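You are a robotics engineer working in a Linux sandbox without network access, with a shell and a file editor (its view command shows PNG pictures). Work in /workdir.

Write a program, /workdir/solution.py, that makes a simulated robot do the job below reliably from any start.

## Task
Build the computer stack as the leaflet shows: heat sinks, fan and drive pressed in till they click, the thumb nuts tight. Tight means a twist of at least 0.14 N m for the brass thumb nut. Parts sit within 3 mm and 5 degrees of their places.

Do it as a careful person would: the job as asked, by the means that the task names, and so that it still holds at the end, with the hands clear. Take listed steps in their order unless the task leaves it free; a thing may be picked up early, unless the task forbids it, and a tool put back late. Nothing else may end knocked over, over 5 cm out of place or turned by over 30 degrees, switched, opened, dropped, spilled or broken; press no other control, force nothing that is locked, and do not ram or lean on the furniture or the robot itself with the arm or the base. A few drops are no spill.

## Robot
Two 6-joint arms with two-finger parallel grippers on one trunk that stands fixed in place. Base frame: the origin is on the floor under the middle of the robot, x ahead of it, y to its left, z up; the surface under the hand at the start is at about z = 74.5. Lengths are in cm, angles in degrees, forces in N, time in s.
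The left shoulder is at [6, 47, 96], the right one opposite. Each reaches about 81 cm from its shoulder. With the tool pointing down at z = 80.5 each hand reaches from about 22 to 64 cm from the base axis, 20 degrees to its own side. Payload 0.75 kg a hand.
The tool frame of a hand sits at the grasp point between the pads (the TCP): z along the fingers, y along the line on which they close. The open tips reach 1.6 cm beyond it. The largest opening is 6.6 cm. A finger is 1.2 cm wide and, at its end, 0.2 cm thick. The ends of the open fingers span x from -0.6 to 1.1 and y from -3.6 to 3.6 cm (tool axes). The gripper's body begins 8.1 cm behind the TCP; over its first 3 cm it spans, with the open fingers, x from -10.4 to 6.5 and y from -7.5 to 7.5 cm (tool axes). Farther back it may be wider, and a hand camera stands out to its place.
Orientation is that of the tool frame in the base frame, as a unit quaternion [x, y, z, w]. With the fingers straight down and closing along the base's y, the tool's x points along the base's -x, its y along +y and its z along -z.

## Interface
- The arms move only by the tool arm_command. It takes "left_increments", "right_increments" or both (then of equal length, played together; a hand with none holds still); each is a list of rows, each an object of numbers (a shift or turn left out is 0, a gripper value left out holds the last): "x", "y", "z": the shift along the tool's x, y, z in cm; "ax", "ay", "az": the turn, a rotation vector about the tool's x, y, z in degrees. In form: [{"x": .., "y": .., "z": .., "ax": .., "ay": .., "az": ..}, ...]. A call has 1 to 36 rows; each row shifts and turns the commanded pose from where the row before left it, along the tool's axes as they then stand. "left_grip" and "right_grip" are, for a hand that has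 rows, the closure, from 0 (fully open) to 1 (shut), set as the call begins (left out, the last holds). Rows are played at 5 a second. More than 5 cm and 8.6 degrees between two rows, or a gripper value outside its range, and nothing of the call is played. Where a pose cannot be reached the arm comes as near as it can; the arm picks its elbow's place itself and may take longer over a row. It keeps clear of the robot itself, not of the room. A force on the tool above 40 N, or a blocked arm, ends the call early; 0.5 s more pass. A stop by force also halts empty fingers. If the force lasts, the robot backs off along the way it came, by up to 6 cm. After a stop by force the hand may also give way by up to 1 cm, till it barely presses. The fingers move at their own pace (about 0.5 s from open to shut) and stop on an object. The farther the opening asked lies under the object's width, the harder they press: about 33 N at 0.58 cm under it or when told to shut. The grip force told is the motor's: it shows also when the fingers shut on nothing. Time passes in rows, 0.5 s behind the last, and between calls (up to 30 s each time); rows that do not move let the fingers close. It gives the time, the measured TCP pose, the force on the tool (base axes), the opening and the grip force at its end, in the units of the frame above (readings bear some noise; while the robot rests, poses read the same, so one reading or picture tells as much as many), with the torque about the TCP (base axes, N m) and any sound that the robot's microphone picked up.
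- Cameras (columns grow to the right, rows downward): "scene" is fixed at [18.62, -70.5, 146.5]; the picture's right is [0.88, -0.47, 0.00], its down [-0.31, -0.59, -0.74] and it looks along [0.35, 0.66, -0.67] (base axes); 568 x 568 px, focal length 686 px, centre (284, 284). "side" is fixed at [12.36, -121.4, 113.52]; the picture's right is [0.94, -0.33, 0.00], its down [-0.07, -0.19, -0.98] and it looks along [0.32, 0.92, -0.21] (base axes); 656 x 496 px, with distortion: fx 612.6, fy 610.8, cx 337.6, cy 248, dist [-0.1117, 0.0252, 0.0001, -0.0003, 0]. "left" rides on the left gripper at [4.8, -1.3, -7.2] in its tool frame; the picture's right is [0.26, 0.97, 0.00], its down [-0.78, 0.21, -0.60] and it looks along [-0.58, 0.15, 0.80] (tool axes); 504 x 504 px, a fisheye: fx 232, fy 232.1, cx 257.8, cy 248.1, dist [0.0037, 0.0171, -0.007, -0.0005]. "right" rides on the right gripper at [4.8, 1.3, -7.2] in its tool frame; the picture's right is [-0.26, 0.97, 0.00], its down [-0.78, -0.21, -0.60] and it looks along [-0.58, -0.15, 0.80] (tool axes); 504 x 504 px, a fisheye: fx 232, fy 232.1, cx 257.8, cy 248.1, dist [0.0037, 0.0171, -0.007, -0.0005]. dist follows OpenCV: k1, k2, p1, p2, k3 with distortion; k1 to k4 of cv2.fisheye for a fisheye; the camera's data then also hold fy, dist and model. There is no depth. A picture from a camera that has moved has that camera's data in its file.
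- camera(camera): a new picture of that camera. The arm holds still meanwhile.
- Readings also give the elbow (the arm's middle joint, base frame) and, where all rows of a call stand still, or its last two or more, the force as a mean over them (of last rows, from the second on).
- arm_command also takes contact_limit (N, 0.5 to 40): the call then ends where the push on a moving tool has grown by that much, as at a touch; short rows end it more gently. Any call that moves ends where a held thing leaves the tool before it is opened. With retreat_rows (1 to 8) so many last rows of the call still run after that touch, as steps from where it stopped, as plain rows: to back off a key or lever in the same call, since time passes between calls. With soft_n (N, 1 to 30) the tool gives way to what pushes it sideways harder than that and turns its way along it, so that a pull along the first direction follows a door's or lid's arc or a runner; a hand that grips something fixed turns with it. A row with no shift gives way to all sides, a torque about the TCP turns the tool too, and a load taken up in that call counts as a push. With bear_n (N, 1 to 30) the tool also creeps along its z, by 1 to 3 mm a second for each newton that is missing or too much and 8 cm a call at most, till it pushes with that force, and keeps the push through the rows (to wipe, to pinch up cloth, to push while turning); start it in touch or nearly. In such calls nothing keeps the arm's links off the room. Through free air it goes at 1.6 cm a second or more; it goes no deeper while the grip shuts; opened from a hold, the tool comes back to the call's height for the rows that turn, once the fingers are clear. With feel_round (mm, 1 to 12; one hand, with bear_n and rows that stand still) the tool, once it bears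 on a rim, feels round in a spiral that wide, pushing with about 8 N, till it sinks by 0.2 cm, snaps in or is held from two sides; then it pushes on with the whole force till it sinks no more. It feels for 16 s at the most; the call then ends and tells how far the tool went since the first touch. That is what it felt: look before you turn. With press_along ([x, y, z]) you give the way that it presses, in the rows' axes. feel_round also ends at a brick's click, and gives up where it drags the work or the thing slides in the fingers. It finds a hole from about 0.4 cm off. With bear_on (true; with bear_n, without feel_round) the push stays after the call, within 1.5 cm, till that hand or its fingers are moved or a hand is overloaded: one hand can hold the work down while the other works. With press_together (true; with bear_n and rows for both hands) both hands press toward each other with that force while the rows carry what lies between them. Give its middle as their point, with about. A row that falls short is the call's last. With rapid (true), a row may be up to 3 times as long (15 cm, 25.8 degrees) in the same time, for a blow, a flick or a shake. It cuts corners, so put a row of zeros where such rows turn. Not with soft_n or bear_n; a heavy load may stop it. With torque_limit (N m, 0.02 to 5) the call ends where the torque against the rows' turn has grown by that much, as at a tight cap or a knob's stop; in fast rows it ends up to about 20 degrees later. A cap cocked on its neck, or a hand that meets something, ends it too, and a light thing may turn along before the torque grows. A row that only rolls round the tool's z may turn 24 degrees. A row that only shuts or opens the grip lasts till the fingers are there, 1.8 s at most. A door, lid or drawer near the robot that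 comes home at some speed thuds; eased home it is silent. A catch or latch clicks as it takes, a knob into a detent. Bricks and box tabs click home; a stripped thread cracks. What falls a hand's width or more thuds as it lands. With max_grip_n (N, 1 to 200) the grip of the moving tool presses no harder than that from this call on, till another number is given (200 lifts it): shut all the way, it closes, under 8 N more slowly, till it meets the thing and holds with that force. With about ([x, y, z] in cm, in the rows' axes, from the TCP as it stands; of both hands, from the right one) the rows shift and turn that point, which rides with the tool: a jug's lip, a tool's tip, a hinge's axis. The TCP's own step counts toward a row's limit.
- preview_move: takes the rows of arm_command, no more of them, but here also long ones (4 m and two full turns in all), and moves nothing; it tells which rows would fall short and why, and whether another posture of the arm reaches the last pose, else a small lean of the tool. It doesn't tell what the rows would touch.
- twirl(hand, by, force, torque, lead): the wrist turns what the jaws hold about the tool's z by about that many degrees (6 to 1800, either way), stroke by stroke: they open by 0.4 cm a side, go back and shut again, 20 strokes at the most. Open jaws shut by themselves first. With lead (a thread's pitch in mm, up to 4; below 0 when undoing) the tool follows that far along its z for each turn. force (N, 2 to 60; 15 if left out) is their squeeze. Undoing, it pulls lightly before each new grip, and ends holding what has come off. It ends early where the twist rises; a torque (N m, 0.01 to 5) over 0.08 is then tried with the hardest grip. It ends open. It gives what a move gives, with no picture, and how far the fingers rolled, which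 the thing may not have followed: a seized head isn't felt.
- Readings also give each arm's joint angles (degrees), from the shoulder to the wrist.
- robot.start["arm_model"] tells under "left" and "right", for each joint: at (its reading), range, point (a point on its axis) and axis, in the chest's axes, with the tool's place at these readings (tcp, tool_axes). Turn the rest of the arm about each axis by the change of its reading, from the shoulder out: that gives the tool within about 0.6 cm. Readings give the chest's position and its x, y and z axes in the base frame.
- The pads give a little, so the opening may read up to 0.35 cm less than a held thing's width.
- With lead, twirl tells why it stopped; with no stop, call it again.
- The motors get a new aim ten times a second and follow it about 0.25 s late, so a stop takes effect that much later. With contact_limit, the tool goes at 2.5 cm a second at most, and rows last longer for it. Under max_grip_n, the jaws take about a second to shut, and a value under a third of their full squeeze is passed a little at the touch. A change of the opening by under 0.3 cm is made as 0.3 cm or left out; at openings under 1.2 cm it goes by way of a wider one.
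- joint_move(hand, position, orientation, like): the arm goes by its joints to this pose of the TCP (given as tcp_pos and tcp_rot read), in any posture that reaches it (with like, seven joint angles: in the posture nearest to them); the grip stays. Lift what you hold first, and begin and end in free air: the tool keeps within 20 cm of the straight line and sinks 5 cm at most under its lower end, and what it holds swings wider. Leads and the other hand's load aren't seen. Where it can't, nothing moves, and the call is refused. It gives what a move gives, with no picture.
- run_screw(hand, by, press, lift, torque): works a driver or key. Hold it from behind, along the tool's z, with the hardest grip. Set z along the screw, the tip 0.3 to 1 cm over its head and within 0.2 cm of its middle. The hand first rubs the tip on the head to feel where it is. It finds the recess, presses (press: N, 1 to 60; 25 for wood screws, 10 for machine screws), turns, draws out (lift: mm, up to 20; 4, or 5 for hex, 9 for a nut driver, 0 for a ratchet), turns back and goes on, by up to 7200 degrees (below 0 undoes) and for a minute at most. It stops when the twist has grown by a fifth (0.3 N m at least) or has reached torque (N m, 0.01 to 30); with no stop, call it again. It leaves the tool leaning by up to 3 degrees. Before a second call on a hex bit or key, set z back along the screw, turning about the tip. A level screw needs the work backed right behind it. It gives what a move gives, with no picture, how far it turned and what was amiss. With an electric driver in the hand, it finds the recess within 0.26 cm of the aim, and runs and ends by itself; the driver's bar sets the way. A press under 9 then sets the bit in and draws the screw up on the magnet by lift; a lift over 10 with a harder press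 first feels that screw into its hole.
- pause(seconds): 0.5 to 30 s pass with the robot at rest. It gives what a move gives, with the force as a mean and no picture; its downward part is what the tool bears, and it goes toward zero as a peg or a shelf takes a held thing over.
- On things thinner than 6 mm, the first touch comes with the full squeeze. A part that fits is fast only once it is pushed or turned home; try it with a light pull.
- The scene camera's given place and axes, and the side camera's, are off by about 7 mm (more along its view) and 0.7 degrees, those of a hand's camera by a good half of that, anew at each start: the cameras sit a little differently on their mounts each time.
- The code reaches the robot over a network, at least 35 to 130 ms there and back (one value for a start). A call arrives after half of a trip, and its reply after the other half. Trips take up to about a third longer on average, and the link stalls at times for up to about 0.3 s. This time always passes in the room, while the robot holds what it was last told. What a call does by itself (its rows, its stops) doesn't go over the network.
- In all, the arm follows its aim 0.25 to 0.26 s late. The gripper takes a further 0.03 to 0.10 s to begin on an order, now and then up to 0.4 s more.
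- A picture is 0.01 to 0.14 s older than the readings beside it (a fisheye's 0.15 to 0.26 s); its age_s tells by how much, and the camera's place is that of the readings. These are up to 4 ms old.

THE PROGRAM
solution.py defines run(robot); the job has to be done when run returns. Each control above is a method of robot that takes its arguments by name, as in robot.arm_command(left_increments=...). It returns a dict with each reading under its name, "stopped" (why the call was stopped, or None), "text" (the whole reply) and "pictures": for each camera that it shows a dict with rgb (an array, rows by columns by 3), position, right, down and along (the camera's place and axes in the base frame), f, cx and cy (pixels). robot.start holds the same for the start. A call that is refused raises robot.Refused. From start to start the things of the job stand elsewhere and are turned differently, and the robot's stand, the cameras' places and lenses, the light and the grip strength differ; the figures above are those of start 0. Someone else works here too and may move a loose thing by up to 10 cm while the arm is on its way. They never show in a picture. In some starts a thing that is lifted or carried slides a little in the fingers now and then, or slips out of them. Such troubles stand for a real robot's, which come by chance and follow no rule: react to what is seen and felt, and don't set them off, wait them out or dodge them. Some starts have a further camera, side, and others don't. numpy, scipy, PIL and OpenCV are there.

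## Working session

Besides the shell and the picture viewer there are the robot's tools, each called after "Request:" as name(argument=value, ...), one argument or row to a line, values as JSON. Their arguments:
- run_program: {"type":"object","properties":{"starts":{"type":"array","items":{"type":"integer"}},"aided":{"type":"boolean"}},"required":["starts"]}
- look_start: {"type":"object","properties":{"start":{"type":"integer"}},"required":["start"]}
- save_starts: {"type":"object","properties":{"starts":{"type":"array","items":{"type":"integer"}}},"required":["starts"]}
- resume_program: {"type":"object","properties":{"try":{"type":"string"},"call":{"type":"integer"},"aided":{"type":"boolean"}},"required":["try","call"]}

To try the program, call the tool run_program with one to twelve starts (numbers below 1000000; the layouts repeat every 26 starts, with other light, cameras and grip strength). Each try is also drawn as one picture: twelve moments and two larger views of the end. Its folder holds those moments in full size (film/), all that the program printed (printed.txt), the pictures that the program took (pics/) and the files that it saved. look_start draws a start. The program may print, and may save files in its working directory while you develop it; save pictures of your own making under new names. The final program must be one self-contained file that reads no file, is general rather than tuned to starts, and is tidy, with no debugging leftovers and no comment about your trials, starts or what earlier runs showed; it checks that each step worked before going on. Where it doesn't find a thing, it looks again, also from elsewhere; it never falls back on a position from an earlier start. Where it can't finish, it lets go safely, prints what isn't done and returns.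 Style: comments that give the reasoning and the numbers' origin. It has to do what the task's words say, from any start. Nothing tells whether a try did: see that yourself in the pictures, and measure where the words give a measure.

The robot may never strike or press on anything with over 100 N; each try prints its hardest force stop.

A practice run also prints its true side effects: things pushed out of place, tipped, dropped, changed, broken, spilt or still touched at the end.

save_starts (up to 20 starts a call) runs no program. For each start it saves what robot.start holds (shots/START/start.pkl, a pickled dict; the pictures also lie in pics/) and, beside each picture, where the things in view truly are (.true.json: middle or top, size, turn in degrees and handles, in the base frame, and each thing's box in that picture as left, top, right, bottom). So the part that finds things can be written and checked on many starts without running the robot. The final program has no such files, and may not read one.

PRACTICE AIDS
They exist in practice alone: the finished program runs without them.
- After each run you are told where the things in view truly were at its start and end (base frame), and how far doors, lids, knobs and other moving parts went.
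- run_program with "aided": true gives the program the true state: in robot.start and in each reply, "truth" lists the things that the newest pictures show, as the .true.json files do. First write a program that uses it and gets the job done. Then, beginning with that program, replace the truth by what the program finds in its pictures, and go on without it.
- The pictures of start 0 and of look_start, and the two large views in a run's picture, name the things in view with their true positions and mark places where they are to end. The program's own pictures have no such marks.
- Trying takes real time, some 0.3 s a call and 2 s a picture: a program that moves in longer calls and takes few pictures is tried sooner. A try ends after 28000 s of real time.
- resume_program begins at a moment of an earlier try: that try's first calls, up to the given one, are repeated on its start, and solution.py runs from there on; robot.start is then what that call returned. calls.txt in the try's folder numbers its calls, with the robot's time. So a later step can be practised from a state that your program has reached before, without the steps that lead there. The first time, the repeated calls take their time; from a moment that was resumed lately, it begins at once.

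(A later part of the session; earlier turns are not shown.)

```bash
cd /workdir && cat src/j_job.py
```

```text
# ---------------------------------------------------------------------------
# The job
# ---------------------------------------------------------------------------

CLEAR = TABLE + OVER_POSTS + TIP + 0.7   # a height of the TCP with the fingers over the stack
ROLL_RANGE = 160                         # degrees either way, 15 short of the last joint's stops
TIGHT = 0.14 + 0.04                      # N m: the task's twist and the wrist's friction
AMPLY_TIGHT = 0.255                      # about where the whole frame begins to turn along
NUT_OPENING = 2.9                        # leaves 0.5 cm on either side of a nut


class Job(Hands):
    """Builds the stack step by step."""

    def __init__(self, robot):
        super().__init__(robot)
        self.snaps_before, self.nut_is_down = 0, False
        self.doubted, self.seats_tried = False, []

    def prepare(self):
        """Brings the frame within upright reach, where it shuts no far part off."""
        scene, pulls = self.scene, 0
        for _ in range(20):
            frame = self.find(FRAME)
            grasps = {thing: best_grasp(scene, thing) for thing in scene.all_of(*SMALL_PARTS)
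                      if thing.misses < 2}
            lanes = NOWHERE.copy()
            for thing, grasp in grasps.items():
                freed = not grasp and best_grasp(scene, thing, but=[frame])
                if freed:
                    lanes |= lane(freed)
            pull, gaps = None, distances(lanes)
            if out_of_reach(frame.pose, self.builder) > 0 or in_lanes(frame.pose, gaps + 0.7):
                pull = plan_pull(scene, frame, gaps)
            stack = finished_stack(pull.end if pull else frame.pose)
            first = (pull.parts if pull else []) + [
                thing for thing, grasp in grasps.items()
                if grasp and not best_grasp(scene, thing, but=[frame], also=[stack])]
            NOTE("prepare", pull and (pull.way, pull.cost), [part.kind.name for part in first], lanes.any(), out_of_reach(frame.pose, self.builder))  #DEV
            if first:
                self.relay(first[0], lanes | (distances(pull.swept if pull else NOWHERE) < 1))
            elif pull:
                self.pull(frame, pull)
                pulls += 1
                if pulls % 5 == 0:
                    # That many pulls hint at something on the map that isn't there.
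                    self.survey()
            else:
                return

    def pull(self, frame, pull):
        """Pulls the frame by a post, 9 cm at the most, and looks where it has got to."""
        arm, scene, grasp = self.builder, self.scene, pull.grasp
        self.take_turn(arm)
        hold = inverse(frame.pose) @ grasp.tool
        self.travel(arm, at_height(grasp.tool, CLEAR), grasp.opening)
        self.confirm_frame(self.look(arm), frame)
        tool = frame.pose @ hold
        self.go(arm, at_height(tool, TABLE + POST_TOP + TIP + 0.5), step=1.0, learn=0.6)
        self.go(arm, tool, step=1.5, learn=0)
        arm.grip(0)
        before = arm.tool
        if arm.opening > 0.15:
            arm.move(shift(*pull.way * min(1, 9 / length(pull.way))) @ tool, step=0.7, learn=0)
        gone = arm.tool[:3, 3] - before[:3, 3]
        self.release(arm, grasp.opening, CLEAR - tool[2, 3])
        frame.pose = pulled(frame.pose, apply(hold, (PAD_X, 0, TIP))[:2], gone * (1, 1, 0))
        scene.map.loosen(frame, spread([0.8, 0.8, 0], [0, 0, 7]))
        expected = frame.pose  #DEV
        self.confirm_frame(self.look_at(frame.middle), frame)
        NOTE("pulled", gone, to_twist(inverse(expected) @ frame.pose))  #DEV

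    def confirm_frame(self, view, frame):
        if not self.scene.confirm(view, frame):
            raise Trouble("the frame isn't where it was")

    def touched(self, frame):
        """The frame stands loose, so each touch may have shifted it a little."""
        self.scene.map.loosen(frame, spread([0.12, 0.12, 0], [0, 0, 0.8]))

    def fetch(self, kind, place):
        """Gets a part into the building hand, by way of the table where need be."""
        for _ in range(6):
            arm = self.pick(self.find(kind), place=place)
            if arm is self.builder and arm.load.sits_well:
                return
            self.set_down(arm)
        raise Trouble(f"the {kind.name} couldn't be taken upright")

    def doubt(self, complaint):
        """Begins a step anew, but only once, after a check that may fail with all being well.

        In deep shadow a part doesn't show, and weak fingers slip before they prove a twist.
        """
        if not self.doubted:
            self.doubted = True
            raise Trouble(complaint)

    def sight(self, frame, seat):
        """Looks at the frame and the held part, and returns the tool's pose with that seated."""
        arm, view = self.builder, self.look(self.builder)
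        self.scene.update(view, reach=24)
        if frame.misses or frame not in self.scene.map.things:
            raise Trouble("the frame isn't where it was")
        if not arm.load.inspect(view):
            self.doubt(f"the {arm.load.kind.name} can't be made out in the fingers")
        if not arm.load.sits_well:
            raise Trouble(f"the {arm.load.kind.name} has slid in the fingers")
        return frame.pose @ seat @ inverse(arm.load.pose)

    def insert(self, frame, place, entry):
        """Lowers the held part into its place, and returns the tool's pose there."""
        arm, kind = self.builder, self.builder.load.kind
        option = best_seat(arm, arm.load, frame, place, Obstacles(self.scene), self.seats_tried)
        if option is None:
            raise Trouble(f"the {kind.name} can't be brought to its place as it is held")
        self.seats_tried.append(option.tool)
        NOTE("seat", kind.name, option.cost)  #DEV
        above, depth = shift(z=OVER_POSTS - place[2]), entry - place[2]
        lookout = above @ option.tool
        if kind in BOARDS:
            # A board hides what is under it, so the frame is looked at from beside it.
            lookout = min((shift(*side * lookout[:3, 1] * (1, 1, 0)) @ lookout
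                           for side in (-11, 11)), key=lambda where: length(arm.wrist(where)))
        self.travel(arm, lookout)
        tool = self.sight(frame, option.seat)
        if kind is NUT:
            # It goes on with the wrist wound back, so that the first stroke is a long one.
            spin = pose(about_z(ROLL_RANGE - arm.posture(tool)[5] / DEG))
            option.seat = option.seat @ spin
            tool = frame.pose @ option.seat @ inverse(arm.load.pose)
        if kind in BOARDS or entry < POST_TOP:
            self.go(arm, above @ tool, step=2.5)
        for attempt in range(7):
            if attempt or kind not in SPACERS:
                self.go(arm, shift(z=depth + 1.0) @ tool, step=1.5, learn=0.3 * (not attempt))
                tool = self.sight(frame, option.seat)
            # After two misses the aim circles round, in case the pictures mislead.
            aim = shift(*about_z(137 * attempt) @ (0.03 * attempt * (attempt > 1), 0, 0)) @ tool
            self.settle(arm, shift(z=depth + 0.25) @ aim, 0.07)
            if self.lower(aim, depth):
                return aim
            self.touched(frame)
        self.go(arm, shift(z=depth + 1.0) @ tool, step=1.5, learn=0)
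        raise Trouble(f"the {kind.name} doesn't go into its place")

    def lower(self, tool, depth):
        """Goes down in stages, as long as the part follows. Returns whether it is down."""
        arm, kind = self.builder, self.builder.load.kind
        # The tool ends up to 0.15 cm from its aim; a part that is caught on a post or on a rim
        # holds it at least 0.25 cm higher. Parts that snap rest on their clips, 0.15 cm high
        # at the most, and a nut rests on its thread.
        stages = [(depth - 0.9, 0.28), (depth - 1.6, 0.5), (0.05, 0.5)] if depth > 2 else [
            (0, {MAIN: 0.17, PANEL: 0.17, SMALL_SINK: 0.2, NUT: 0.5}.get(kind, 0.3))]
        for height, allowed in stages:
            self.go(arm, shift(z=height) @ tool, step=0.35 if height > depth - 1 else 0.9,
                    push=5 * (not height), learn=0)
            if kind is PANEL:
                self.wiggle(tool)
            NOTE("gap", kind.name, arm.tool[2, 3] - tool[2, 3] - height, allowed)  #DEV
            if arm.tool[2, 3] - tool[2, 3] > height + allowed:
                return False
        return True

    def wiggle(self, tool):
        """Rocks the held panel to and fro, since one end may be caught on the posts' shoulders.

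        Sideways the arm gives by 0.3 cm a newton, so these are gentle nudges.
        """
        arm = self.builder
        panel, hold = shift(z=-0.15) @ tool @ arm.load.pose, inverse(arm.load.pose)
        nudges = [(2.5, 0, 0), (-2.5, 0, 0), (0, 0.5, 0), (0, -0.5, 0), (0, 0, 0.5), (0, 0, -0.5),
                  (1.5, 0, 0), (-1.5, 0, 0), (0, 0, 0)]
        self.go(arm, *[panel @ pose(about_z(yaw), (x, y, 0)) @ hold
                       for yaw, x, y in nudges for _ in range(2)], step=0.7, learn=0)

    def put_in(self, index):
        """Fetches a step's part and leaves it in its place. A nut is given its first turn."""
        arm, (kind, place, entry) = self.builder, STEPS[index]
        self.fetch(kind, place)
        frame = self.find(FRAME)
        self.take_turn(arm)
        self.snaps_before, self.nut_is_down = self.link.snaps, False
        self.insert(frame, place, entry)
        self.touched(frame)
        self.scene.set_built(index + 1)
        if kind is NUT:
            arm.load = None
            self.stroke()
        self.release(arm, max(arm.opening + 1.0, NUT_OPENING * (kind is NUT)),
                     CLEAR - arm.tool[2, 3])
        arm.grip(FULL_OPENING)

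    def check_seat(self, index):
        """Looks for a step's part in its place and returns its pose. Else it is sought again."""
        kind, place, _ = STEPS[index]
        frame = self.find(FRAME)
        for yaw in (None, 0, 120, -120):
            if yaw is None:
                view = self.look(self.builder)
                if not self.scene.confirm(view, frame):
                    continue
            else:
                view = self.look_at(frame.middle, yaw)
                self.confirm_frame(view, frame)
            in_camera, others = inverse(view.camera) @ frame.pose, frame_model()
            for other, at, _ in STEPS[:index]:
                others.include(other.model, *at, weight=0)
            fit = Fit(view.picture, slots_model() if kind is PANEL else kind.model,
                      in_camera @ shift(*place), spread(0.15, 1.5), [(others, in_camera)]).search()
            NOTE("check", kind.name, fit)  #DEV
            if fit.support > 0.35:
                # A board that lies flat shows no corner more than 0.12 cm high.
                rise = fit.twist[2] + np.abs(fit.twist[[4, 3]]) @ kind.size[:2] / 2
                if kind in BOARDS and rise > 0.17:
                    self.take_back(index, view.camera @ fit.pose, "is caught above its place")
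                # A part in its socket shows within 0.15 cm of the middle.
                if kind in SNAPPING and self.link.snaps == self.snaps_before and (
                        np.abs(fit.twist[:2]).max() > 0.22):
                    self.take_back(index, view.camera @ fit.pose, "sits on its socket's rim")
                return view.camera @ fit.pose
        self.scene.set_built(index)
        self.hints[kind] = frame.middle
        raise Trouble(f"the {kind.name} isn't in its place")

    def take_back(self, index, where, fault):
        """Counts a part that sits badly as loose again, so that it is put in anew."""
        kind = STEPS[index][0]
        self.scene.set_built(index)
        self.scene.upset.add(kind)
        self.scene.map.add(Thing(kind, kind.model, where), spread(0.1, 1))
        raise Trouble(f"the {kind.name} {fault}")

    def press_home(self, index):
        """Presses on a part's top with the fingers' ends, ever harder, until it snaps."""
        arm, (kind, place, _), frame = self.builder, STEPS[index], self.find(FRAME)
        option = best_option(presses(arm, frame, kind, place), Obstacles(self.scene), 200)
        if option is None:
            raise Trouble(f"the {kind.name} can't be reached to press it")
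        self.take_turn(arm)
        self.travel(arm, at_height(option.tool, CLEAR), option.opening)
        self.go(arm, shift(z=0.6) @ option.tool, step=1.5, learn=0.6)
        self.go(arm, shift(z=-0.2) @ option.tool, step=0.3, learn=0)
        # A snap takes up to 30 N. The reading holds 3 N of friction, and 40 N stop the arm.
        for push in range(6, 70, 5):
            done = arm.move(shift(z=-0.4) @ option.tool, step=0.3, push=push, learn=0)
            NOTE("gap", "press", arm.tool[:3, 3] - option.tool[:3, 3], push, arm.reading("force"))  #DEV
            if self.link.snaps > self.snaps_before or arm.reading("force")[2] > 34 or not done:
                break
        self.go(arm, at_height(option.tool, CLEAR), step=1.5, learn=0)
        self.touched(frame)

    def take_nut(self, nut, offset):
        """Winds the wrist back and shuts the fingers on a nut that is on its post.

        The nut comes to lie offset cm from the wrist's axis. Returns where it is.
        """
        arm = self.builder
        arm.move(arm.tool, learn=0)
        arm.roll(arm.reading("joint angles")[-1] - ROLL_RANGE, 23, opening=NUT_OPENING)
        view = self.look(arm)
        # The last push may have turned the whole frame a little.
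        fit = max((Fit(view.picture, NUT.model, inverse(view.camera) @ shift(*nut),
                       spread([doubt, doubt, 0.07], 0.5)).search() for doubt in (0.2, 0.6)),
                  key=lambda fit: fit.support)
        NOTE("check", "nut", fit)  #DEV
        # A blurred nut still has a support of 0.3, whereas an empty place has about 0.12.
        if fit.support < 0.22:
            self.doubt("the thumb nut can't be made out between the fingers")
        else:
            nut = np.r_[(view.camera @ fit.pose)[:2, 3], nut[2]]
        # The fingers' ends stay midway between the panel and the nut's top.
        rotation = tool_rotation(heading(arm.tool[:3, 0]) + 180)
        tool = pose(rotation, nut + (0.55 + TIP) * UP - offset * rotation[:, 0])
        for _ in range(4):
            if length((arm.tool - tool)[:3, 3] * (1, 1, 0.7)) < 0.11:
                break
            arm.move(tool, step=0.7, learn=0.3)
        NOTE("centred", nut, apply(inverse(arm.tool), nut))  #DEV
        arm.grip(0)
        self.check_nut_held()
        return nut

    def check_nut_held(self):
        if self.builder.opening < NUT.size[0] - 0.4:
            raise Trouble("the thumb nut slipped out of the fingers")

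    def stroke(self):
        """Turns the nut as far as the wrist goes. Returns whether it ran freely all the way."""
        arm = self.builder
        done = arm.roll(arm.reading("joint angles")[-1] + ROLL_RANGE, 20, feed=0.1,
                        torque_limit=0.1)
        NOTE("gap", "roll", arm.tool[:3, 3], arm.reading("joint angles")[-1], arm.reading("wrist_torque")[2], arm.opening)  #DEV
        return done

    def wrench(self):
        """Turns on by up to 40 degrees about the pads' middle. Returns the highest twist read."""
        arm, twists = self.builder, []
        while len(twists) < 4 and max(twists, default=0) < AMPLY_TIGHT:
            arm.roll(10, 5, pivot=PAD_X)
            self.check_nut_held()
            twists.append(arm.reading("wrist_torque")[2])
        NOTE("gap", "wrench", np.array(twists), arm.tool[:3, 3], arm.opening)  #DEV
        return max(twists)

    def turn_home(self, nut):
        """Runs a nut down in long strokes, and tightens it in short ones.

        The fingers slip on the knurl at 0.15 to 0.3 N m, by the grip's strength, so they can't
        strip the thread. Each new hold winds it a little tighter, whereas a longer slip would
        roll the nut out of them.
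        """
        twists = []
        for strokes in range(20):
            if not self.nut_is_down:
                # Each stroke takes the nut 0.45 mm down the 3 mm of thread.
                rest = max(0.25 - 0.045 * strokes, 0) * UP
                nut = self.take_nut(nut + rest, 0.06) - rest
                self.nut_is_down, twists = not self.stroke(), []
                self.check_nut_held()
                continue
            nut = self.take_nut(nut, PAD_X)
            twists.append(self.wrench())
            if sum(int(twist > TIGHT) + int(twist > AMPLY_TIGHT) for twist in twists) >= 4:
                return
            self.nut_is_down = len(twists) < 2 or max(twists[-2:]) > TIGHT - 0.06
        self.doubt("the thumb nut doesn't get tight")
        print(f"not done: a thumb nut took a twist of only {max(twists, default=0):.2f} N m")

    def screw_down(self, index):
        arm, frame = self.builder, self.find(FRAME)
        nut = apply(frame.pose, STEPS[index][1])
        self.take_turn(arm)
        wound = arm.posture(pose(DOWN, nut + (0.55 + TIP) * UP))
        wound[5] = ROLL_RANGE * DEG
        tool = arm.forward(wound)[0]
        self.travel(arm, at_height(tool, CLEAR), NUT_OPENING)
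        self.go(arm, shift(z=1.2) @ tool, step=1.0, learn=0.6)
        try:
            self.turn_home(nut)
        finally:
            self.release(arm, NUT_OPENING, CLEAR - arm.tool[2, 3])
            self.scene.map.loosen(frame, NUDGE)
            arm.synchronise()
            arm.grip(FULL_OPENING)

    def do_step(self, index):
        kind = STEPS[index][0]
        if self.scene.built == index:
            frame = self.find(FRAME)
            for thing in self.scene.all_of(*SMALL_PARTS):
                if weighs_on(thing, frame) and not thing.misses:
                    self.relay(thing, NOWHERE)
            if (not index or out_of_reach(frame.pose, self.builder) > 1.0
                    or not best_grasp(self.scene, self.find(kind))):
                self.prepare()
            self.put_in(index)
        self.check_seat(index)
        if kind in SNAPPING and self.link.snaps == self.snaps_before:
            self.press_home(index)
            if self.link.snaps == self.snaps_before:
                self.take_back(index, self.check_seat(index), "didn't click")
        if kind is NUT:
            self.screw_down(index)
            self.check_seat(index)

    def empty_hands(self):
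        for arm in self.arms:
            if arm.load:
                self.set_down(arm)

    def attempt(self, name, action, *arguments):
        """Tries an action with empty hands, ten times at the most. Returns whether it worked."""
        for tries in range(10):
            try:
                self.empty_hands()
                if tries % 4 == 3 and action == self.do_step:
                    # So many setbacks hint at something that is wrong on the map.
                    self.survey()
                action(*arguments)
                return True
            except Trouble as trouble:
                print(f"{name}: {trouble}")
                NOTE("trouble", str(trouble))  #DEV
        return False

    def build(self, done=0):
        ready = self.attempt("waking", self.wake) and self.attempt("looking round", self.survey)
        self.carry_on(ready, done)  #DEV
    def carry_on(self, ready, done):  #DEV
        while ready and done < len(STEPS):
            NOTE("step", self, done)  #DEV
            self.doubted, self.seats_tried = False, []
            ready = self.attempt(STEPS[done][0].name, self.do_step, done)
            done += ready
        NOTE("step", self, done)  #DEV
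        NOTE("audit", self, done)  #DEV
        for arm in self.arms:
            self.attempt("parking", self.park, arm)
        if done < len(STEPS):
            print("not done:", ", ".join(kind.name for kind, _, _ in STEPS[done:]))


def run(robot):
    Job(robot).build()
```

```bash
cd /workdir && cat src/h_plan.py
```

```text
# ---------------------------------------------------------------------------
# Planning: grasps, free places and ways that touch nothing
# ---------------------------------------------------------------------------

# The left arm builds, because the boards wait on its side. With the fingers straight down
# it can work, and hover over the posts, up to this distance from its shoulder.
UPRIGHT_REACH = 57.0

# How high above a part's underside the fingers' ends take it. They stay above the sockets'
# rims (0.5 and 0.4 cm) and reach 0.5 cm below the long boards.
GRIP_HEIGHT = {MAIN: 0.95, ADDON: -0.5, PANEL: -0.45, FAN: 0.62, DRIVE: 0.62, LARGE_SINK: 0.85,
               SMALL_SINK: 0.75, LONG_SPACER: 1.9, SHORT_SPACER: 1.2, NUT: 0.5}
PLAY = 1.2   # how much wider than a thing the fingers open round it
OVER_POSTS = POST_TOP + 1.3   # the height at which a part's underside passes over the frame


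def hand_points(opening):
    """Points on the fingers and on the gripper's body, in the tool's axes."""
    depth, along, across = np.meshgrid([0, 0.3, 0.6, 1, 1.5, 2, 2.6, 3.3, 4, 4.8, 5.6, 6.5],
                                       np.linspace(0, 1, 8), np.linspace(0, 1, 4))
    finger = np.stack([-0.12 - 0.365 * depth + along * (0.97 + 0.565 * depth),
                       opening / 2 + 0.1 * depth + across * (0.24 + 0.33 * depth),
                       TIP - depth], -1).reshape(-1, 3)
    body = np.stack(np.meshgrid(np.linspace(-10.4, 6.5, 12), np.linspace(-7.5, 7.5, 11),
                                [-8.1, -12, -16]), -1).reshape(-1, 3)
    outside = (body[:, 2] > -9) | (np.abs(body[:, 0] + 1.95) > 8)
    return np.vstack([finger, finger * (1, -1, 1), body[outside]])


def load_points(load):
    """Points on a held thing, in the tool's axes."""
    if load is None:
        return np.zeros((0, 3))
    shares = np.stack(np.meshgrid(*[np.linspace(-0.5, 0.5, 9)] * 2, [0, 1]), -1).reshape(-1, 3)
    return apply(load.pose, shares * load.kind.size)


def distances(mask):
    """For each cell, the distance to the nearest one of a mask."""
    return cv2.distanceTransform((~mask).astype(np.uint8), cv2.DIST_L2, 5) * CELL


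class Obstacles:
    """The height of everything on the table, widened by a near, a fair and a good margin."""

    MARGINS, COSTS = (0.25, 0.5, 1.25), (40, 4, 1.5)

    def __init__(self, scene, but=(), also=()):
        self.heights = scene.floor.heights.copy()
        for thing in but:
            # What a thing rests on, the rack or the peg plate, isn't in the way of its grasp.
            # If nothing else helps, the fingers also feel their way down beside those.
            if thing.kind is MAIN or not thing.on_table or thing.setbacks > 1:
                near = distances(footprint(thing)) < max(2.5, 2.0 * thing.setbacks)
                self.heights[near & (self.heights < 2)] = 0
        for thing in [*scene.map.things, *also]:
            if thing not in but:
                raise_heights(self.heights, thing.model, thing.pose)
        # Nothing is set down beyond the tape, nor round a lost frame. That may have been
        # moved by 10 cm, and reaches 9 cm from its middle.
        self.taboo = ~scene.floor.own
        if scene.frame_is_lost():
            self.taboo |= np.linalg.norm(GRID - scene.frame_was[:2], axis=-1) < 19
        self.layers = np.dstack([cv2.dilate(self.heights, disc(margin / CELL))
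                                 for margin in self.MARGINS])

    def cost(self, tool, points):
        points = apply(tool, points)
        depths = (at_cells(self.layers, points) + TABLE - points[:, 2:]).max(0)
        return np.clip(depths / 0.3 + 0.3, 0, 1) @ self.COSTS

    def safe_height(self, tool, points):
        """The TCP's height at which the points pass 1 cm over everything."""
        points = apply(tool, points)
        return tool[2, 3] + 1.0 + (at_cells(self.layers, points)[:, 2] + TABLE - points[:, 2]).max()

    def spots(self, kind, builder, keep_out):
        """Free places for a part, 1.5 cm apart, with a cost for crowded and for far ones."""
        room = np.minimum(distances((self.heights > 0) | self.taboo), distances(keep_out) + 1.5)
        room = room[::6, ::6].ravel() - length(kind.size[:2]) / 2
        spots = GRID[::6, ::6].reshape(-1, 2)
        reach = np.linalg.norm(spots - builder.shoulder[:2], axis=1)
        costs = 1.5 * np.maximum(3.5 - room, 0) + np.where(reach < UPRIGHT_REACH - 1, 0, reach / 3)
        usable = (room > (0.6 if kind in BOARDS else 1.2)) & (reach > 28) & (reach < 66)
        return spots[usable], costs[usable]


class Option:
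    """A pose for an arm's tool, the width between its fingers there, and its cost."""

    def __init__(self, arm, tool, width, cost):
        self.arm, self.tool, self.width, self.cost = arm, tool, width, cost

    @property
    def opening(self):
        return min(self.width + PLAY, FULL_OPENING)


def best_option(options, obstacles, limit=30, sequel=None):
    """The cheapest option, with the costs of its clearance, posture and sequel; or None.

    Those three costs together must stay under the limit.
    """
    best = None
    for option in sorted(options, key=lambda option: option.cost):
        allowed = min(limit, best.cost - option.cost) if best else limit
        if allowed <= 0:
            break
        if option.arm.reaches(option.tool):
            more = obstacles.cost(option.tool, hand_points(option.opening))
            if more < allowed:
                more += option.arm.strain(option.tool)
            if more < allowed and sequel:
                more += sequel(option)
            if more < allowed:
                option.cost += more
                best = option
    return best


def pinch(stance, yaw, lean=0.0, side=0.0):
    """The tool's pose with the middle between the fingers' ends at a stance's origin."""
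    rotation = tool_rotation(yaw, lean, side)
    # A leaning pad meets an upright side a little behind its end.
    return stance @ pose(rotation, -rotation @ (PAD_X, 0, TIP) + (
        about_z(yaw) @ (0.3 * np.sin(lean * DEG), 0, 0)))


def tip_height(tool, opening):
    """How high over the table the lowest corner of the fingers' ends is."""
    corners = list(product((-0.12, 0.85), (-opening / 2, opening / 2), [TIP]))
    return apply(tool, corners)[:, 2].min() - TABLE


def port_grasps(thing, builder):
    """The main board lies too flat for its edges, so it is taken by its ports.

    That is across the middle one if possible, else across the right one or along all three.
    """
    for x, along, width, cost in ((-0.85, 0, 1.6, 0), (0.75, 0, 1.6, 2), (-0.95, 90, 4.8, 3)):
        stance = thing.pose @ shift(x, -2.1, GRIP_HEIGHT[MAIN])
        for yaw, lean, side in product((0, 180), range(-32, 33, 8), range(-20, 21, 5)):
            tool = pinch(stance, along + yaw, lean, side)
            yield Option(builder, tool, width, cost + (abs(lean) + 3 * abs(side)) / 8
                         + angle_between(tool[:3, 2], -UP) / 20)


def long_board_grasps(thing, builder):
    """Grasps across its long edges, as deep as the table allows.

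    The add-on board is too thin for that on the bare table, but has a header in its middle.
    """
    kind, depth = thing.kind, GRIP_HEIGHT[thing.kind]
    for yaw, lean, side in product((0, 180), range(-16, 17, 4), (0, -2.5, 2.5, -5, 5)):
        cost = (abs(lean) + 3 * abs(side)) / 4
        for x in (0, -1.5, 1.5, -3, 3):
            tool = pinch(thing.pose @ shift(x, 0, depth), yaw, lean, side)
            rise = max(0.08 - tip_height(tool, FULL_OPENING), 0)
            if depth + rise < (0.18 if kind is PANEL else -0.1):
                yield Option(builder, shift(z=rise) @ tool, kind.size[1],
                             cost + 3 * abs(x) + 20 * rise)
        if kind is ADDON:
            yield Option(builder, pinch(thing.pose @ shift(0.6, 0, 0.45), yaw, lean, side), 3.6,
                         cost + 10)


def can_point_up(direction):
    """Whether the tool can lean so that a direction in its axes points up.

    Beyond -44 and 60 degrees the gripper's body would meet the table before the fingers.
    """
    return abs(direction[1]) < 0.7 and -44 < heading(-direction[[2, 0]]) < 60


def tumbled_grasps(thing, arms, righting=True):
    """Grasps of a part that lies on its side or upside down.

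    The righting ones lean so far, one way or the other, that the hand can give it
    a quarter turn toward upright. The others only serve to move it.
    """
    kind, axis = thing.kind, thing.pose[:3, 2]
    square = about_z(heading(axis if thing.lying else thing.pose[:3, 0]))
    # A hold a little toward its top keeps the fingers off the table once it is upright.
    middle = thing.middle + 0.2 * axis * (thing.lying and kind not in SPACERS)
    for yaw, lean in product(range(0, 360, 90 if thing.lying or kind.period else 30),
                             (-37, 53) if righting else range(-25, 36, 10)):
        depth = min(0.15, thing.height / 2 - 0.12 - 0.5 * np.sin(abs(lean) * DEG))
        tool = pinch(pose(square, middle - depth * UP), yaw, lean)
        own = tool[:3, :3].T @ thing.pose[:3, :3]
        width = kind.size[np.abs(own[1]).argmax()]
        ends = (own[:, 2], -own[:, 2])[:1 + (kind in SPACERS)]
        if not (righting and thing.lying) or any(map(can_point_up, ends)):
            # Held across its longer side, a part is turned about that and doesn't stand on end.
            cost = (8 if righting else 35) + abs(lean) / 20 + abs(kind.size[:2].max() - width) * 2
            yield from (Option(arm, tool, width, cost) for arm in arms)


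def part_grasps(thing, arms, spots, spot_costs):
    """Upright grasps of the building arm are the cheapest; all others go by way of a spot."""
    kind = thing.kind
    if not thing.upright:
        # If it is hemmed in, it is first laid down where there is more room.
        yield from tumbled_grasps(thing, arms)
        yield from tumbled_grasps(thing, arms, righting=False)
        return
    for arm, lean in product(arms, (0, -10, *range(8, 51, 6))):
        # The part is set down with the lean with which it was taken, which adds to the reach.
        near = np.linalg.norm(spots - arm.shoulder[:2], axis=1) < (
            ARM_LENGTH - 2 + HAND_LENGTH * np.sin(abs(lean) * DEG))
        detour = 6 + abs(lean) / 10 + spot_costs[near].min(initial=40)
        # One that has fallen onto other things is taken by its top, clear of those round it.
        height = max(GRIP_HEIGHT[kind], 0.25 + 0.5 * np.sin(abs(lean) * DEG),
                     (kind.size[2] - 0.5) * (thing.level > 1))
        for yaw in range(0, 360, 15):
            askew = abs(wrap(yaw, 90)) if kind.period else 0
            width = np.abs(about_z(yaw)[:2, 1]) @ kind.size[:2] if kind.period else kind.size[0]
            tool = pinch(thing.pose @ shift(z=height), yaw, lean)
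            # A slight lean may keep the fingers off the posts that stand beside a socket.
            if arm is arms[0] and askew == 0 and abs(lean) <= 10 * (kind in SNAPPING):
                # The wrist is to spin a nut, so that is taken near the wrist's axis.
                centred = tool @ shift((PAD_X - 0.08) * (kind is NUT))
                yield Option(arm, centred, width, abs(lean) / 4)
            elif askew < (20 if kind is DRIVE else 40):
                yield Option(arm, tool, width, detour + askew / 4)


def alike(a, b):
    """Whether two poses are turned alike. The trace is 1 + 2 cos of 18 degrees."""
    return (a[:3, :3] * b[:3, :3]).sum() > 2.9


def favour(options, near, tried):
    """Adds costs for turning away from the pose near, if given, and for repeating failed tries.

    Those count both by their turn and by their place, since a rail may lie beside a board.
    """
    for option in options:
        for tool in tried:
            apart = length((tool - option.tool)[:3] @ (PAD_X, 0, TIP, 1))
            option.cost += 10 * alike(tool, option.tool) + 10 * (apart < 0.7)
        option.cost += 8 * (near is not None and not alike(near, option.tool))
        yield option


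def weighs_on(other, thing):
    """Whether a raised thing leans or lies on another. After three setbacks that is let pass."""
    if other is thing or other.on_table or other.setbacks > 2:
        return False
    if other.kind is MAIN and thing.kind in SMALL_PARTS:
        return (grown(footprint(other), 0.5 / CELL) & footprint(thing)).any()
    return other.level > thing.level + 0.1 and at_cells(footprint(thing), other.middle)


def best_grasp(scene, thing, keep_out=NOWHERE, but=(), also=(), near=None, place=None):
    """The best way to take a thing, or None. Other things may be thought away, or added.

    If it is to go to a place in the frame, a grasp must also let the hand get there.
    """
    def seating(grasp):
        load = Load(thing, inverse(grasp.tool) @ thing.pose, grasp.width)
        if grasp.arm is not arms[0] or not load.sits_well:
            return 0
        seat = best_seat(grasp.arm, load, frames[0], place, obstacles)
        return min(seat.cost / 5, 9) if seat else np.inf

    # Lifting a thing would tip over whatever leans or lies on it.
    if any(weighs_on(other, thing) for other in scene.all_of(MAIN, *SMALL_PARTS)
           if other not in but):
        return None
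    arms, obstacles = scene.map.arms, Obstacles(scene, (thing, *but), also)
    frames = scene.all_of(FRAME) if place and thing.kind.period else []
    if thing.kind in BOARDS:
        options = (port_grasps if thing.kind is MAIN else long_board_grasps)(thing, arms[0])
    else:
        options = part_grasps(thing, arms, *obstacles.spots(thing.kind, arms[0], keep_out))
    return best_option(favour(options, near, thing.tried), obstacles, sequel=frames and seating)


def best_resting_place(scene, arm, keep_out=NOWHERE):
    """The best way to set the held thing on free table, or None.

    It is to rest as nearly upright as the hand can lean, and so that it can be turned on.
    """
    def righting(option):
        # It may come to rest some degrees off, so the next grasp mustn't depend on that.
        where = option.tool @ load.pose
        things = (Thing(load.kind, load.model, pose(about_z(yaw) @ where[:3, :3], where[:3, 3]))
                  for yaw in (0, -10, 10))
        return 0 if all(best_option(tumbled_grasps(thing, scene.map.arms), obstacles, 8)
                        for thing in things) else np.inf

    load, obstacles, arm_at = arm.load, Obstacles(scene), arm.tool[:2, 3]
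    up = max((axis for axis in AXES if can_point_up(load.pose[:3, :3] @ axis)),
             key=lambda axis: axis[2] - 0.1 * load.pose[2, :3] @ axis)
    rest = load.kind.placed(swing(up, UP), load.kind.height(up) / 2 * UP)
    turned = [pose(about_z(yaw)) @ rest @ inverse(load.pose) for yaw in range(0, 360, 30)]
    spots, costs = obstacles.spots(load.kind, scene.map.arms[0], keep_out)
    if up[2] < 1 and up @ upward(load.origin.pose) > 0:
        # It stays on the same side, so it was taken only to get it away from where it lay.
        costs = costs + np.maximum(8 - np.linalg.norm(spots - load.origin.middle[:2], axis=1), 0)
    return best_option((Option(arm, shift(*spot, TABLE) @ tool, arm.opening,
                               cost + length(spot - arm_at) / 15)
                        for spot, cost in zip(spots, costs) for tool in turned),
                       obstacles, sequel=up[2] < 1 and righting)


def best_seat(arm, load, frame, place, obstacles, tried=()):
    """The best pose of the tool that puts its load at a place in the frame, or None."""
    options = []
    for yaw in range(0, 360, load.kind.period or 15):
        tool = frame.pose @ pose(about_z(yaw), place) @ inverse(load.pose)
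        # The camera should hang over the frame's middle, from where it sees most of it.
        aside = angle_between(tool[:3, 0] * (1, 1, 0), (frame.middle - tool[:3, 3]) * (1, 1, 0))
        option = Option(arm, tool, load.width - 0.3, aside / 60 * (load.kind not in BOARDS))
        option.cost += 3 * sum(alike(tool, other) for other in tried)
        option.seat = pose(about_z(yaw), place)
        if arm.reaches(shift(z=OVER_POSTS - place[2]) @ tool):
            options.append(option)
    return best_option(options, obstacles, 200)


def presses(arm, frame, kind, place):
    """The tool's poses with the fingers' ends on the top of a part in its place."""
    top = frame.pose @ shift(*place) @ shift(z=kind.size[2])
    stance, opening, yaws = top, 0.0, range(0, 360, 15)
    if kind is SMALL_SINK:
        # Its socket lies beyond the studs, so the main board would tip. The other finger
        # holds that down by the large sink, which is 4.2 cm away and 0.2 cm higher.
        stance = top @ pose(turn((0, 3.8 * DEG, 0))) @ shift(-2.1, 0.1)
        opening, yaws = 4.0, (-90, 90)
    for yaw in yaws:
        tool = pinch(stance, yaw)
        yield Option(arm, tool, opening - PLAY, angle_between(tool[:3, 0], arm.tool[:3, 0]) / 60)


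def out_of_reach(where, builder):
    """How far the farthest post of a frame at this pose lies beyond the upright reach."""
    posts = apply(where, [(x, y, 0) for x, y in POSTS])
    return np.linalg.norm(posts[:, :2] - builder.shoulder[:2], axis=1).max() - UPRIGHT_REACH


def finished_stack(where):
    """The room that the stack will take at this pose, with 0.5 cm to spare."""
    stack = Thing(FRAME, Model(), where)
    stack.model.block(0, 0, 0, PLATE_TOP, 8.0, 4.7)
    stack.model.block(0, 0, 0, PANEL_LEVEL + 1.5, 7.1, 3.6)
    return stack


def lane(grasp):
    """The table over which the hand, in this grasp, is lower than the finished stack."""
    points = apply(grasp.tool, hand_points(grasp.opening))
    low = points[points[:, 2] < TABLE + PANEL_LEVEL + 2]
    return fill_hull(np.zeros(NOWHERE.shape, np.uint8), cells(low)) > 0


def pulled(where, post, way):
    """The frame's pose after a post has been pulled some way.

    Friction acts some 7 cm from the frame's middle, so it swings in behind the post.
    """
    for step in np.tile(way / 5, (5, 1)):
        lever = where[:3, :3] @ (*post, 0)
        spin = turn(np.cross(lever, step) / (7.0 ** 2 + lever @ lever))
        where = pose(spin @ where[:3, :3], where[:3, 3] + lever + step - spin @ lever)
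    return where


def in_lanes(where, gaps):
    """Whether the stack would stand in a lane. gaps holds the cells' distances from them."""
    outline = [(x, y, 0) for x in np.linspace(-7.1, 7.1, 9) for y in (-3.6, 0, 3.6)]
    return at_cells(gaps, apply(where, outline)).min() < 1.5


class Pull:
    """A straight pull on one post: its way, the frame's pose at its end and the table swept."""

    PLATE = np.array([(-7.5, -4.2, 0), (7.5, -4.2, 0), (7.5, 4.2, 0), (-7.5, 4.2, 0)])

    def __init__(self, grasp, way, end, swept, cost):
        self.grasp, self.way, self.end, self.swept = grasp, way, end, swept > 0
        self.cost, self.parts = grasp.cost + length(way) / 2 + cost, []


def pulls_along(frame, post, grasp, direction, gaps):
    """The pull in one direction that brings the frame within reach and out of the lanes.

    While it is out of reach, one that leaves it in a lane will also do, and at worst
    a short one that brings it nearer and turns it for the next.
    """
    end, swept = frame.pose, np.zeros(NOWHERE.shape, np.uint8)
    too_far = out_of_reach(end, grasp.arm) > 0
    for gone in range(1, 35):
        end = pulled(end, post, direction)
        # The farther it goes, the less sure its turn is.
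        margin = np.sign(Pull.PLATE) * min(0.25 * gone, 1.2)
        fill_hull(swept, cells(apply(end, Pull.PLATE + margin)))
        beyond = out_of_reach(end, grasp.arm) + 1.5
        if beyond < 0 and not in_lanes(end, gaps):
            yield Pull(grasp, direction * gone, end, swept, 0)
            return
        if too_far and (beyond < 0 or gone == 7):
            yield Pull(grasp, direction * gone, end, swept, 100 + 10 * max(beyond, 0))
            too_far = beyond >= 0


def post_grasp(scene, frame, post):
    """The best grasp of a post, as low as the parts on it allow, so that the frame doesn't tip."""
    rest = Thing(FRAME, Model(), frame.pose)
    rest.model.solids = frame.model.solids[(frame.model.solids[:, :2] != post).any(1)
                                           | (frame.model.solids[:, 3] < POST_TOP - 0.5)]
    obstacles = Obstacles(scene, [frame], [rest])
    level = min(at_cells(obstacles.heights, apply(frame.pose, (*post, 0))) + 1.0, POST_TOP - 0.3)
    capped = any(kind is NUT and place[:2] == post for kind, place, _ in STEPS[:scene.built])
    stance, width = frame.pose @ shift(*post, level), NUT.size[0] if capped else 0.55
    return best_option([Option(scene.map.arms[0], pinch(stance, yaw, lean), width, lean / 8)
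                        for yaw in range(0, 360, 15) for lean in range(0, 36, 5)], obstacles)


def plan_pull(scene, frame, gaps):
    """The best pull, with the parts that lie in its way; or None."""
    others = [(thing, footprint(thing)) for thing in scene.map.things if thing is not frame]
    fixed = scene.floor.heights > 0
    for thing in scene.all_of(FRAME, MAIN):
        fixed &= ~grown(footprint(thing), 1.0 / CELL) | (scene.floor.heights > 1.5)
    fixed |= ~scene.floor.own & ~grown(footprint(frame), 0.5 / CELL)
    inward, best = heading(scene.map.arms[0].shoulder - frame.middle), None
    for post in POSTS:
        grasp = post_grasp(scene, frame, post)
        for swerve in range(-104, 105, 8) if grasp else ():
            for pull in pulls_along(frame, post, grasp, about_z(inward + swerve)[:, 0], gaps):
                pull.parts = [thing for thing, cover in others if (cover & pull.swept).any()]
                pull.cost += 10 * np.count_nonzero(fixed & pull.swept) * CELL ** 2 + sum(
                    {MAIN: 15, ADDON: np.inf, PANEL: np.inf}.get(thing.kind, 6)
                    for thing in pull.parts)
                if pull.cost < (best.cost if best else np.inf):
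                    best = pull
    return best
```

```bash
cd /workdir && cat src/i_hands.py
```

```text
# ---------------------------------------------------------------------------
# Looking, taking and setting down
# ---------------------------------------------------------------------------

# Places of the TCP from which the cameras see all of the work place past the fingers:
# x, y and the lean. At 21.5 cm over the table a picture covers 28 x 55 cm.
LOOKOUTS = {
    "left": [(35, 10, 0), (35, 37, 0), (45, 34, 0), (55, 36, 10), (55, 12, 16), (44, 10, 0)],
    "right": [(35, -8, 0), (35, -26, 0), (45, -22, 0), (55, -25, 14), (53, -8, 18)]}
LOOKOUT_HEIGHT = 96.0
PARKING = {"left": (24, 44, 100), "right": (24, -38, 100)}


class Hands:
    """The two arms, working one at a time in the scene."""

    def __init__(self, robot):
        self.link = Link(robot)
        self.arms = [Arm(self.link, hand) for hand in ("left", "right")]
        self.builder, self.active = self.arms[0], None
        self.scene = Scene(self.arms)
        self.rounds = 0
        self.hints = {}   # for a kind, the place round which a missing one should be sought

    def wake(self):
        """Finds where each camera sits by its own fingers, against the bare table."""
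        for arm in self.arms:
            arm.synchronise()
            self.park(arm)
        for arm in self.arms[::-1]:
            self.take_turn(arm)
            for x, y, lean in LOOKOUTS[arm.hand]:
                self.travel(arm, pose(tool_rotation(0, lean), (x, y, LOOKOUT_HEIGHT)))
                fit = Fit(Picture(self.link.shot(arm.hand)), finger_model(arm.opening),
                          inverse(arm.mount), spread(0.45, 0.3)).search()
                NOTE("track", "fingers", fit, True)  #DEV
                if fit.support > 0.6:
                    arm.mount = inverse(fit.pose)
                    break

    def park(self, arm):
        self.travel(arm, pose(DOWN, PARKING[arm.hand]))

    def take_turn(self, arm):
        if self.active not in (arm, None):
            self.park(self.active)
        self.active = arm

    def look(self, arm):
        return View(arm, self.link.shot(arm.hand))

    def look_at(self, place, yaw=0, height=13, beyond=2):
        """A view of a place from above, with the hand turned by yaw from its usual way."""
        arm = self.builder
        if length((place - arm.shoulder)[:2]) > UPRIGHT_REACH + 6:
            arm = min(self.arms, key=lambda arm: length(place - arm.shoulder))
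        yaw += heading(place - arm.shoulder)
        self.take_turn(arm)
        self.travel(arm, pose(tool_rotation(yaw), (*place[:2], TABLE + height)
                              + about_z(yaw) @ (beyond, 0, 0)), FULL_OPENING)
        return self.look(arm)

    def search(self, place, wanted):
        """Looks round a place from up to three sides, for as long as something is wanted.

        The views slant by 22 degrees, because straight below the camera brass glares white.
        """
        views = []
        while len(views) < 3 and wanted():
            views.append(self.look_at(place, (0, 110, -110)[len(views)], height=17, beyond=-5))
            self.scene.update(views[-1], search=True)
        return views

    def survey(self):
        """Looks over the whole work place, each time from slightly different places."""
        aside = about_z(137 * self.rounds) @ (3.0 * (self.rounds > 0), 0, 0)
        self.rounds += 1
        scene, views = self.scene, []
        for arm in sorted(self.arms, key=lambda arm: arm is not self.active):
            self.take_turn(arm)
            for x, y, lean in LOOKOUTS[arm.hand]:
                place = np.minimum((x, y, LOOKOUT_HEIGHT) + aside, (55, 99, 99))
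                self.travel(arm, pose(tool_rotation(0, lean), place), FULL_OPENING)
                views.append(self.look(arm))
        scene.take_in(views)
        for patch in scene.floor.patches():
            self.search(patch, lambda: at_cells(scene.floor.heights, patch) > 0
                        and any(map(scene.lacks, SMALL_PARTS)))

    def follow_hints(self):
        """Searches round the places where things have gone missing."""
        scene = self.scene
        if scene.frame_is_lost():
            self.hints[FRAME] = scene.frame_was
        while self.hints:
            kind, place = self.hints.popitem()
            views = self.search(place, lambda: scene.lacks(kind))
            if kind in SMALL_PARTS and kind in scene.upset and scene.lacks(kind):
                scene.rummage(kind, views, place)

    def find(self, kind):
        """A loose thing of this kind, the one that is taken most easily."""
        def effort(thing):
            grasp = best_grasp(self.scene, thing) if kind.count > 1 else None
            return 10 * (thing.misses + thing.setbacks) + (grasp.cost if grasp else 100)

        self.follow_hints()
        for _ in range(3):
            things = [thing for thing in self.scene.all_of(kind) if thing.misses < 2]
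            if things:
                return min(things, key=effort)
            self.scene.upset.add(kind)
            self.survey()
            for host in self.scene.all_of(FRAME, *BOARDS):
                self.hints[kind] = host.middle
                self.follow_hints()
        raise Trouble(f"no {kind.name} can be seen")

    def travel(self, arm, target, opening=None):
        """Goes up as far as needed, across and down. A load is kept, and carried low."""
        start, opening = arm.tool, None if arm.load else opening
        if self.scene.floor is None:
            height = LOOKOUT_HEIGHT - 1
        else:
            obstacles = Obstacles(self.scene)
            points = np.vstack([hand_points(arm.opening), hand_points(opening or arm.opening),
                                load_points(arm.load)])
            # A spacer that someone has moved, or a frame gone missing, may stand anywhere.
            unseen = (FRAME if self.scene.lacks(FRAME) else LONG_SPACER).size[2] + 0.5
            tools = [start] + [arm.forward(joints)[0] for _, joints
                               in arm.path(arm.joints, arm.within_reach(target), 1.5)]
            height = max(max(obstacles.safe_height(tool, points),
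                             TABLE + unseen - (points @ tool[2, :3]).min()) for tool in tools)
        stops = [at_height(where, height) for where in (start, target)
                 if where[2, 3] < height - 0.2]
        if opening and opening > arm.opening + 0.3 and start[2, 3] < height - 0.2:
            self.go(arm, stops.pop(0))
        self.go(arm, *stops, target, opening=opening)

    def go(self, arm, *targets, **how):
        """A move that must neither be stopped nor lose the load."""
        done = arm.move(*targets, **how)
        if arm.load and arm.opening < arm.load.width - 0.5:
            kind, arm.load = arm.load.kind, None
            self.hints[kind] = arm.tool[:3, 3]
            self.scene.upset.add(kind)
            self.recover(arm)
            raise Trouble(f"the {kind.name} slipped out of the fingers")
        if not done:
            self.recover(arm)
            raise Trouble("the arm was stopped")

    def recover(self, arm):
        """Rises straight up after a stop."""
        arm.move(shift(z=max(87 - arm.tool[2, 3], 1)) @ arm.tool, step=2.0, learn=0)
        arm.synchronise()

    def settle(self, arm, target, tolerance):
        """Comes down to a target in free air until the tool stands closely over it."""
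        corners = np.vstack([(PAD_X, 0, TIP), load_points(arm.load)])
        for tries, above in enumerate((0.3, 0, 0, 0, 0)):
            self.go(arm, shift(z=above) @ target, step=1.0, learn=0.6)
            misses = apply(arm.tool, corners) - apply(target, corners)
            if not above and np.linalg.norm(misses[:, :2], axis=1).max() < tolerance:
                break
        NOTE("settle", tries, np.linalg.norm(misses[:, :2], axis=1).max(), misses[0])  #DEV

    def plan_grasp(self, thing, keep_out, place=None, near=None):
        """The best grasp. Where there is none, a neighbour that is in the way is moved first."""
        scene = self.scene
        grasp = best_grasp(scene, thing, keep_out, near=near, place=place)
        if grasp:
            return grasp
        thing.setbacks += 1
        for other in sorted(scene.all_of(MAIN, *SMALL_PARTS),
                            key=lambda other: length(other.middle - thing.middle))[:5]:
            freed = other is not thing and best_grasp(scene, thing, but=[other], place=place)
            if freed and best_grasp(scene, other):
                self.relay(other, keep_out | lane(freed))
                raise Trouble(f"the {other.kind.name} was in the way")
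        raise Trouble(f"the {thing.kind.name} can't be reached")

    def approach(self, thing, keep_out, place):
        """Hovers over a thing and looks at it closely. Returns the grasp."""
        scene = self.scene
        if thing.kind in SMALL_PARTS:
            # Only views from several sides tell whether it stands on the table or higher.
            self.search(thing.middle, lambda: thing in scene.map.things
                        and scene.map.height_doubt(thing) > 0.1)
        grasp = self.plan_grasp(thing, keep_out, place)
        for _ in range(3):
            arm, planned = grasp.arm, grasp.tool
            self.take_turn(arm)
            hover = Obstacles(scene).safe_height(planned, hand_points(FULL_OPENING))
            self.travel(arm, at_height(planned, max(hover, planned[2, 3] + 3)), FULL_OPENING)
            if not scene.confirm(self.look(arm), thing):
                # It may merely be hidden from this side.
                thing.tried.append(planned)
                self.hints[thing.kind] = thing.middle
                raise Trouble(f"the {thing.kind.name} isn't where it was")
            # The same grasp is kept if it is nearly as good, as it was just measured in it.
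            grasp = self.plan_grasp(thing, keep_out, place, near=planned)
            if grasp.arm is arm and turn_between(planned, grasp.tool) < 20:
                return grasp
        raise Trouble(f"no grasp of the {thing.kind.name} holds good on a closer look")

    def pick(self, thing, keep_out=NOWHERE, place=None):
        """Takes a thing and lifts it clear. Returns the arm that holds it."""
        grasp, kind = self.approach(thing, keep_out, place), thing.kind
        arm, up = grasp.arm, thing.pose[:3, 2] if kind in BOARDS else UP
        thing.tried.append(grasp.tool)
        NOTE("grasp", arm.hand, kind.name, thing.middle, grasp.cost, angle_between(grasp.tool[:3, 2], -UP))  #DEV
        if kind in (ADDON, PANEL):
            self.settle(arm, shift(*up * 1.05) @ grasp.tool, 0.1)
        else:
            top = kind.size[2] - GRIP_HEIGHT[kind] if thing.upright else thing.height / 2 + 0.3
            over = shift(*up * (top + 0.4)) @ grasp.tool
            self.go(arm, at_height(over, arm.tool[2, 3]), opening=grasp.opening, learn=0.6)
            self.go(arm, over, step=1.5, learn=0.6)
        # Friction may hold the arm 0.6 cm short. If it stays high, a finger stands on the thing.
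        # Fingers that are to skim the table are lowered until they touch it.
        for lower in (0, 0.2, 0.4)[int(tip_height(grasp.tool, grasp.opening) < 0.12):]:
            self.go(arm, shift(z=-lower) @ grasp.tool, step=0.6, learn=0)
            down = arm.tool[2, 3] - grasp.tool[2, 3] < 0.2
            if down:
                break
        before = arm.tool  #DEV
        if down:
            arm.grip(0)
        NOTE("closed", arm.opening, grasp.width, to_twist(inverse(before) @ arm.tool), down)  #DEV
        if not (down and 0.5 * grasp.width < arm.opening < grasp.width + 0.5):
            arm.grip(grasp.opening)
            thing.setbacks += 1
            self.scene.upset.add(kind)
            self.recover(arm)
            raise Trouble(f"the fingers missed the {kind.name}")
        self.scene.map.remove(thing)
        arm.load = Load(thing, inverse(arm.tool) @ thing.pose, arm.opening)
        self.go(arm, shift(z=2.5) @ grasp.tool, step=1.2, learn=0)
        arm.load.inspect(self.look(arm))
        if kind is MAIN:
            # It may have been leaning on a part, and hiding it.
            self.hints |= {other: thing.middle for other in SMALL_PARTS if self.scene.lacks(other)}
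        return arm

    def release(self, arm, opening, rise):
        """Takes the load off the arm's springs, opens the fingers and rises."""
        arm.move(arm.tool, learn=0)
        arm.load, where = None, arm.tool
        arm.grip(min(opening, FULL_OPENING))
        arm.move(shift(z=rise) @ where, step=1.5, learn=0)

    def resting_place(self, arm, keep_out):
        """The best place for the held thing, or None if it has to go back where it came from."""
        if self.scene.frame_is_lost():
            self.follow_hints()
            self.take_turn(arm)
        # A long board is taken much better from the rack than from the bare table.
        if arm.load.kind in (ADDON, PANEL):
            return None
        return best_resting_place(self.scene, arm, keep_out) or best_resting_place(self.scene, arm)

    def set_down(self, arm, keep_out=NOWHERE):
        """Sets the held thing on free table where the building arm can take it."""
        scene, load, seen = self.scene, arm.load, None
        self.take_turn(arm)
        for _ in range(3):
            spot = self.resting_place(arm, keep_out)
            tool = spot.tool if spot else load.origin.pose @ inverse(load.pose)
            place = tool @ load.pose
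            if seen is not None and length((place - seen)[:3, 3]) < 3:
                break
            self.travel(arm, shift(z=3.6) @ tool)
            view, seen = self.look(arm), place
            load.inspect(view)
            scene.update(view, search=True, reach=24)
        NOTE("rest", arm.hand, load.kind.name, place[:3, 3], spot and spot.cost)  #DEV
        self.travel(arm, shift(z=3.6) @ tool)
        self.go(arm, shift(z=0.6) @ tool, step=1.5, learn=0.6)
        self.go(arm, shift(z=-0.05) @ tool, step=0.3, learn=0)
        if arm.tool[2, 3] > tool[2, 3] + 0.5:
            scene.floor.block(place[:3, 3])
            self.recover(arm)
            raise Trouble(f"the {load.kind.name} doesn't come down on the table")
        moved = (arm.tool @ load.pose - place)[:3, 3]
        self.release(arm, arm.opening + PLAY, 3.5)
        if spot:
            scene.map.add(Thing(load.kind, load.model, shift(*moved[:2]) @ place),
                          spread([0.4, 0.4, 0.02], [0.2, 0.2, 6]))
        else:
            scene.map.add(load.origin, spread([0.4, 0.4, 0.1], [1, 1, 4]))

    def relay(self, thing, keep_out):
        self.set_down(self.pick(thing, keep_out), keep_out)
        if thing.kind is MAIN:
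            # Only now does it show what the board was resting on.
            self.scene.update(self.look_at(thing.middle), search=True)
```

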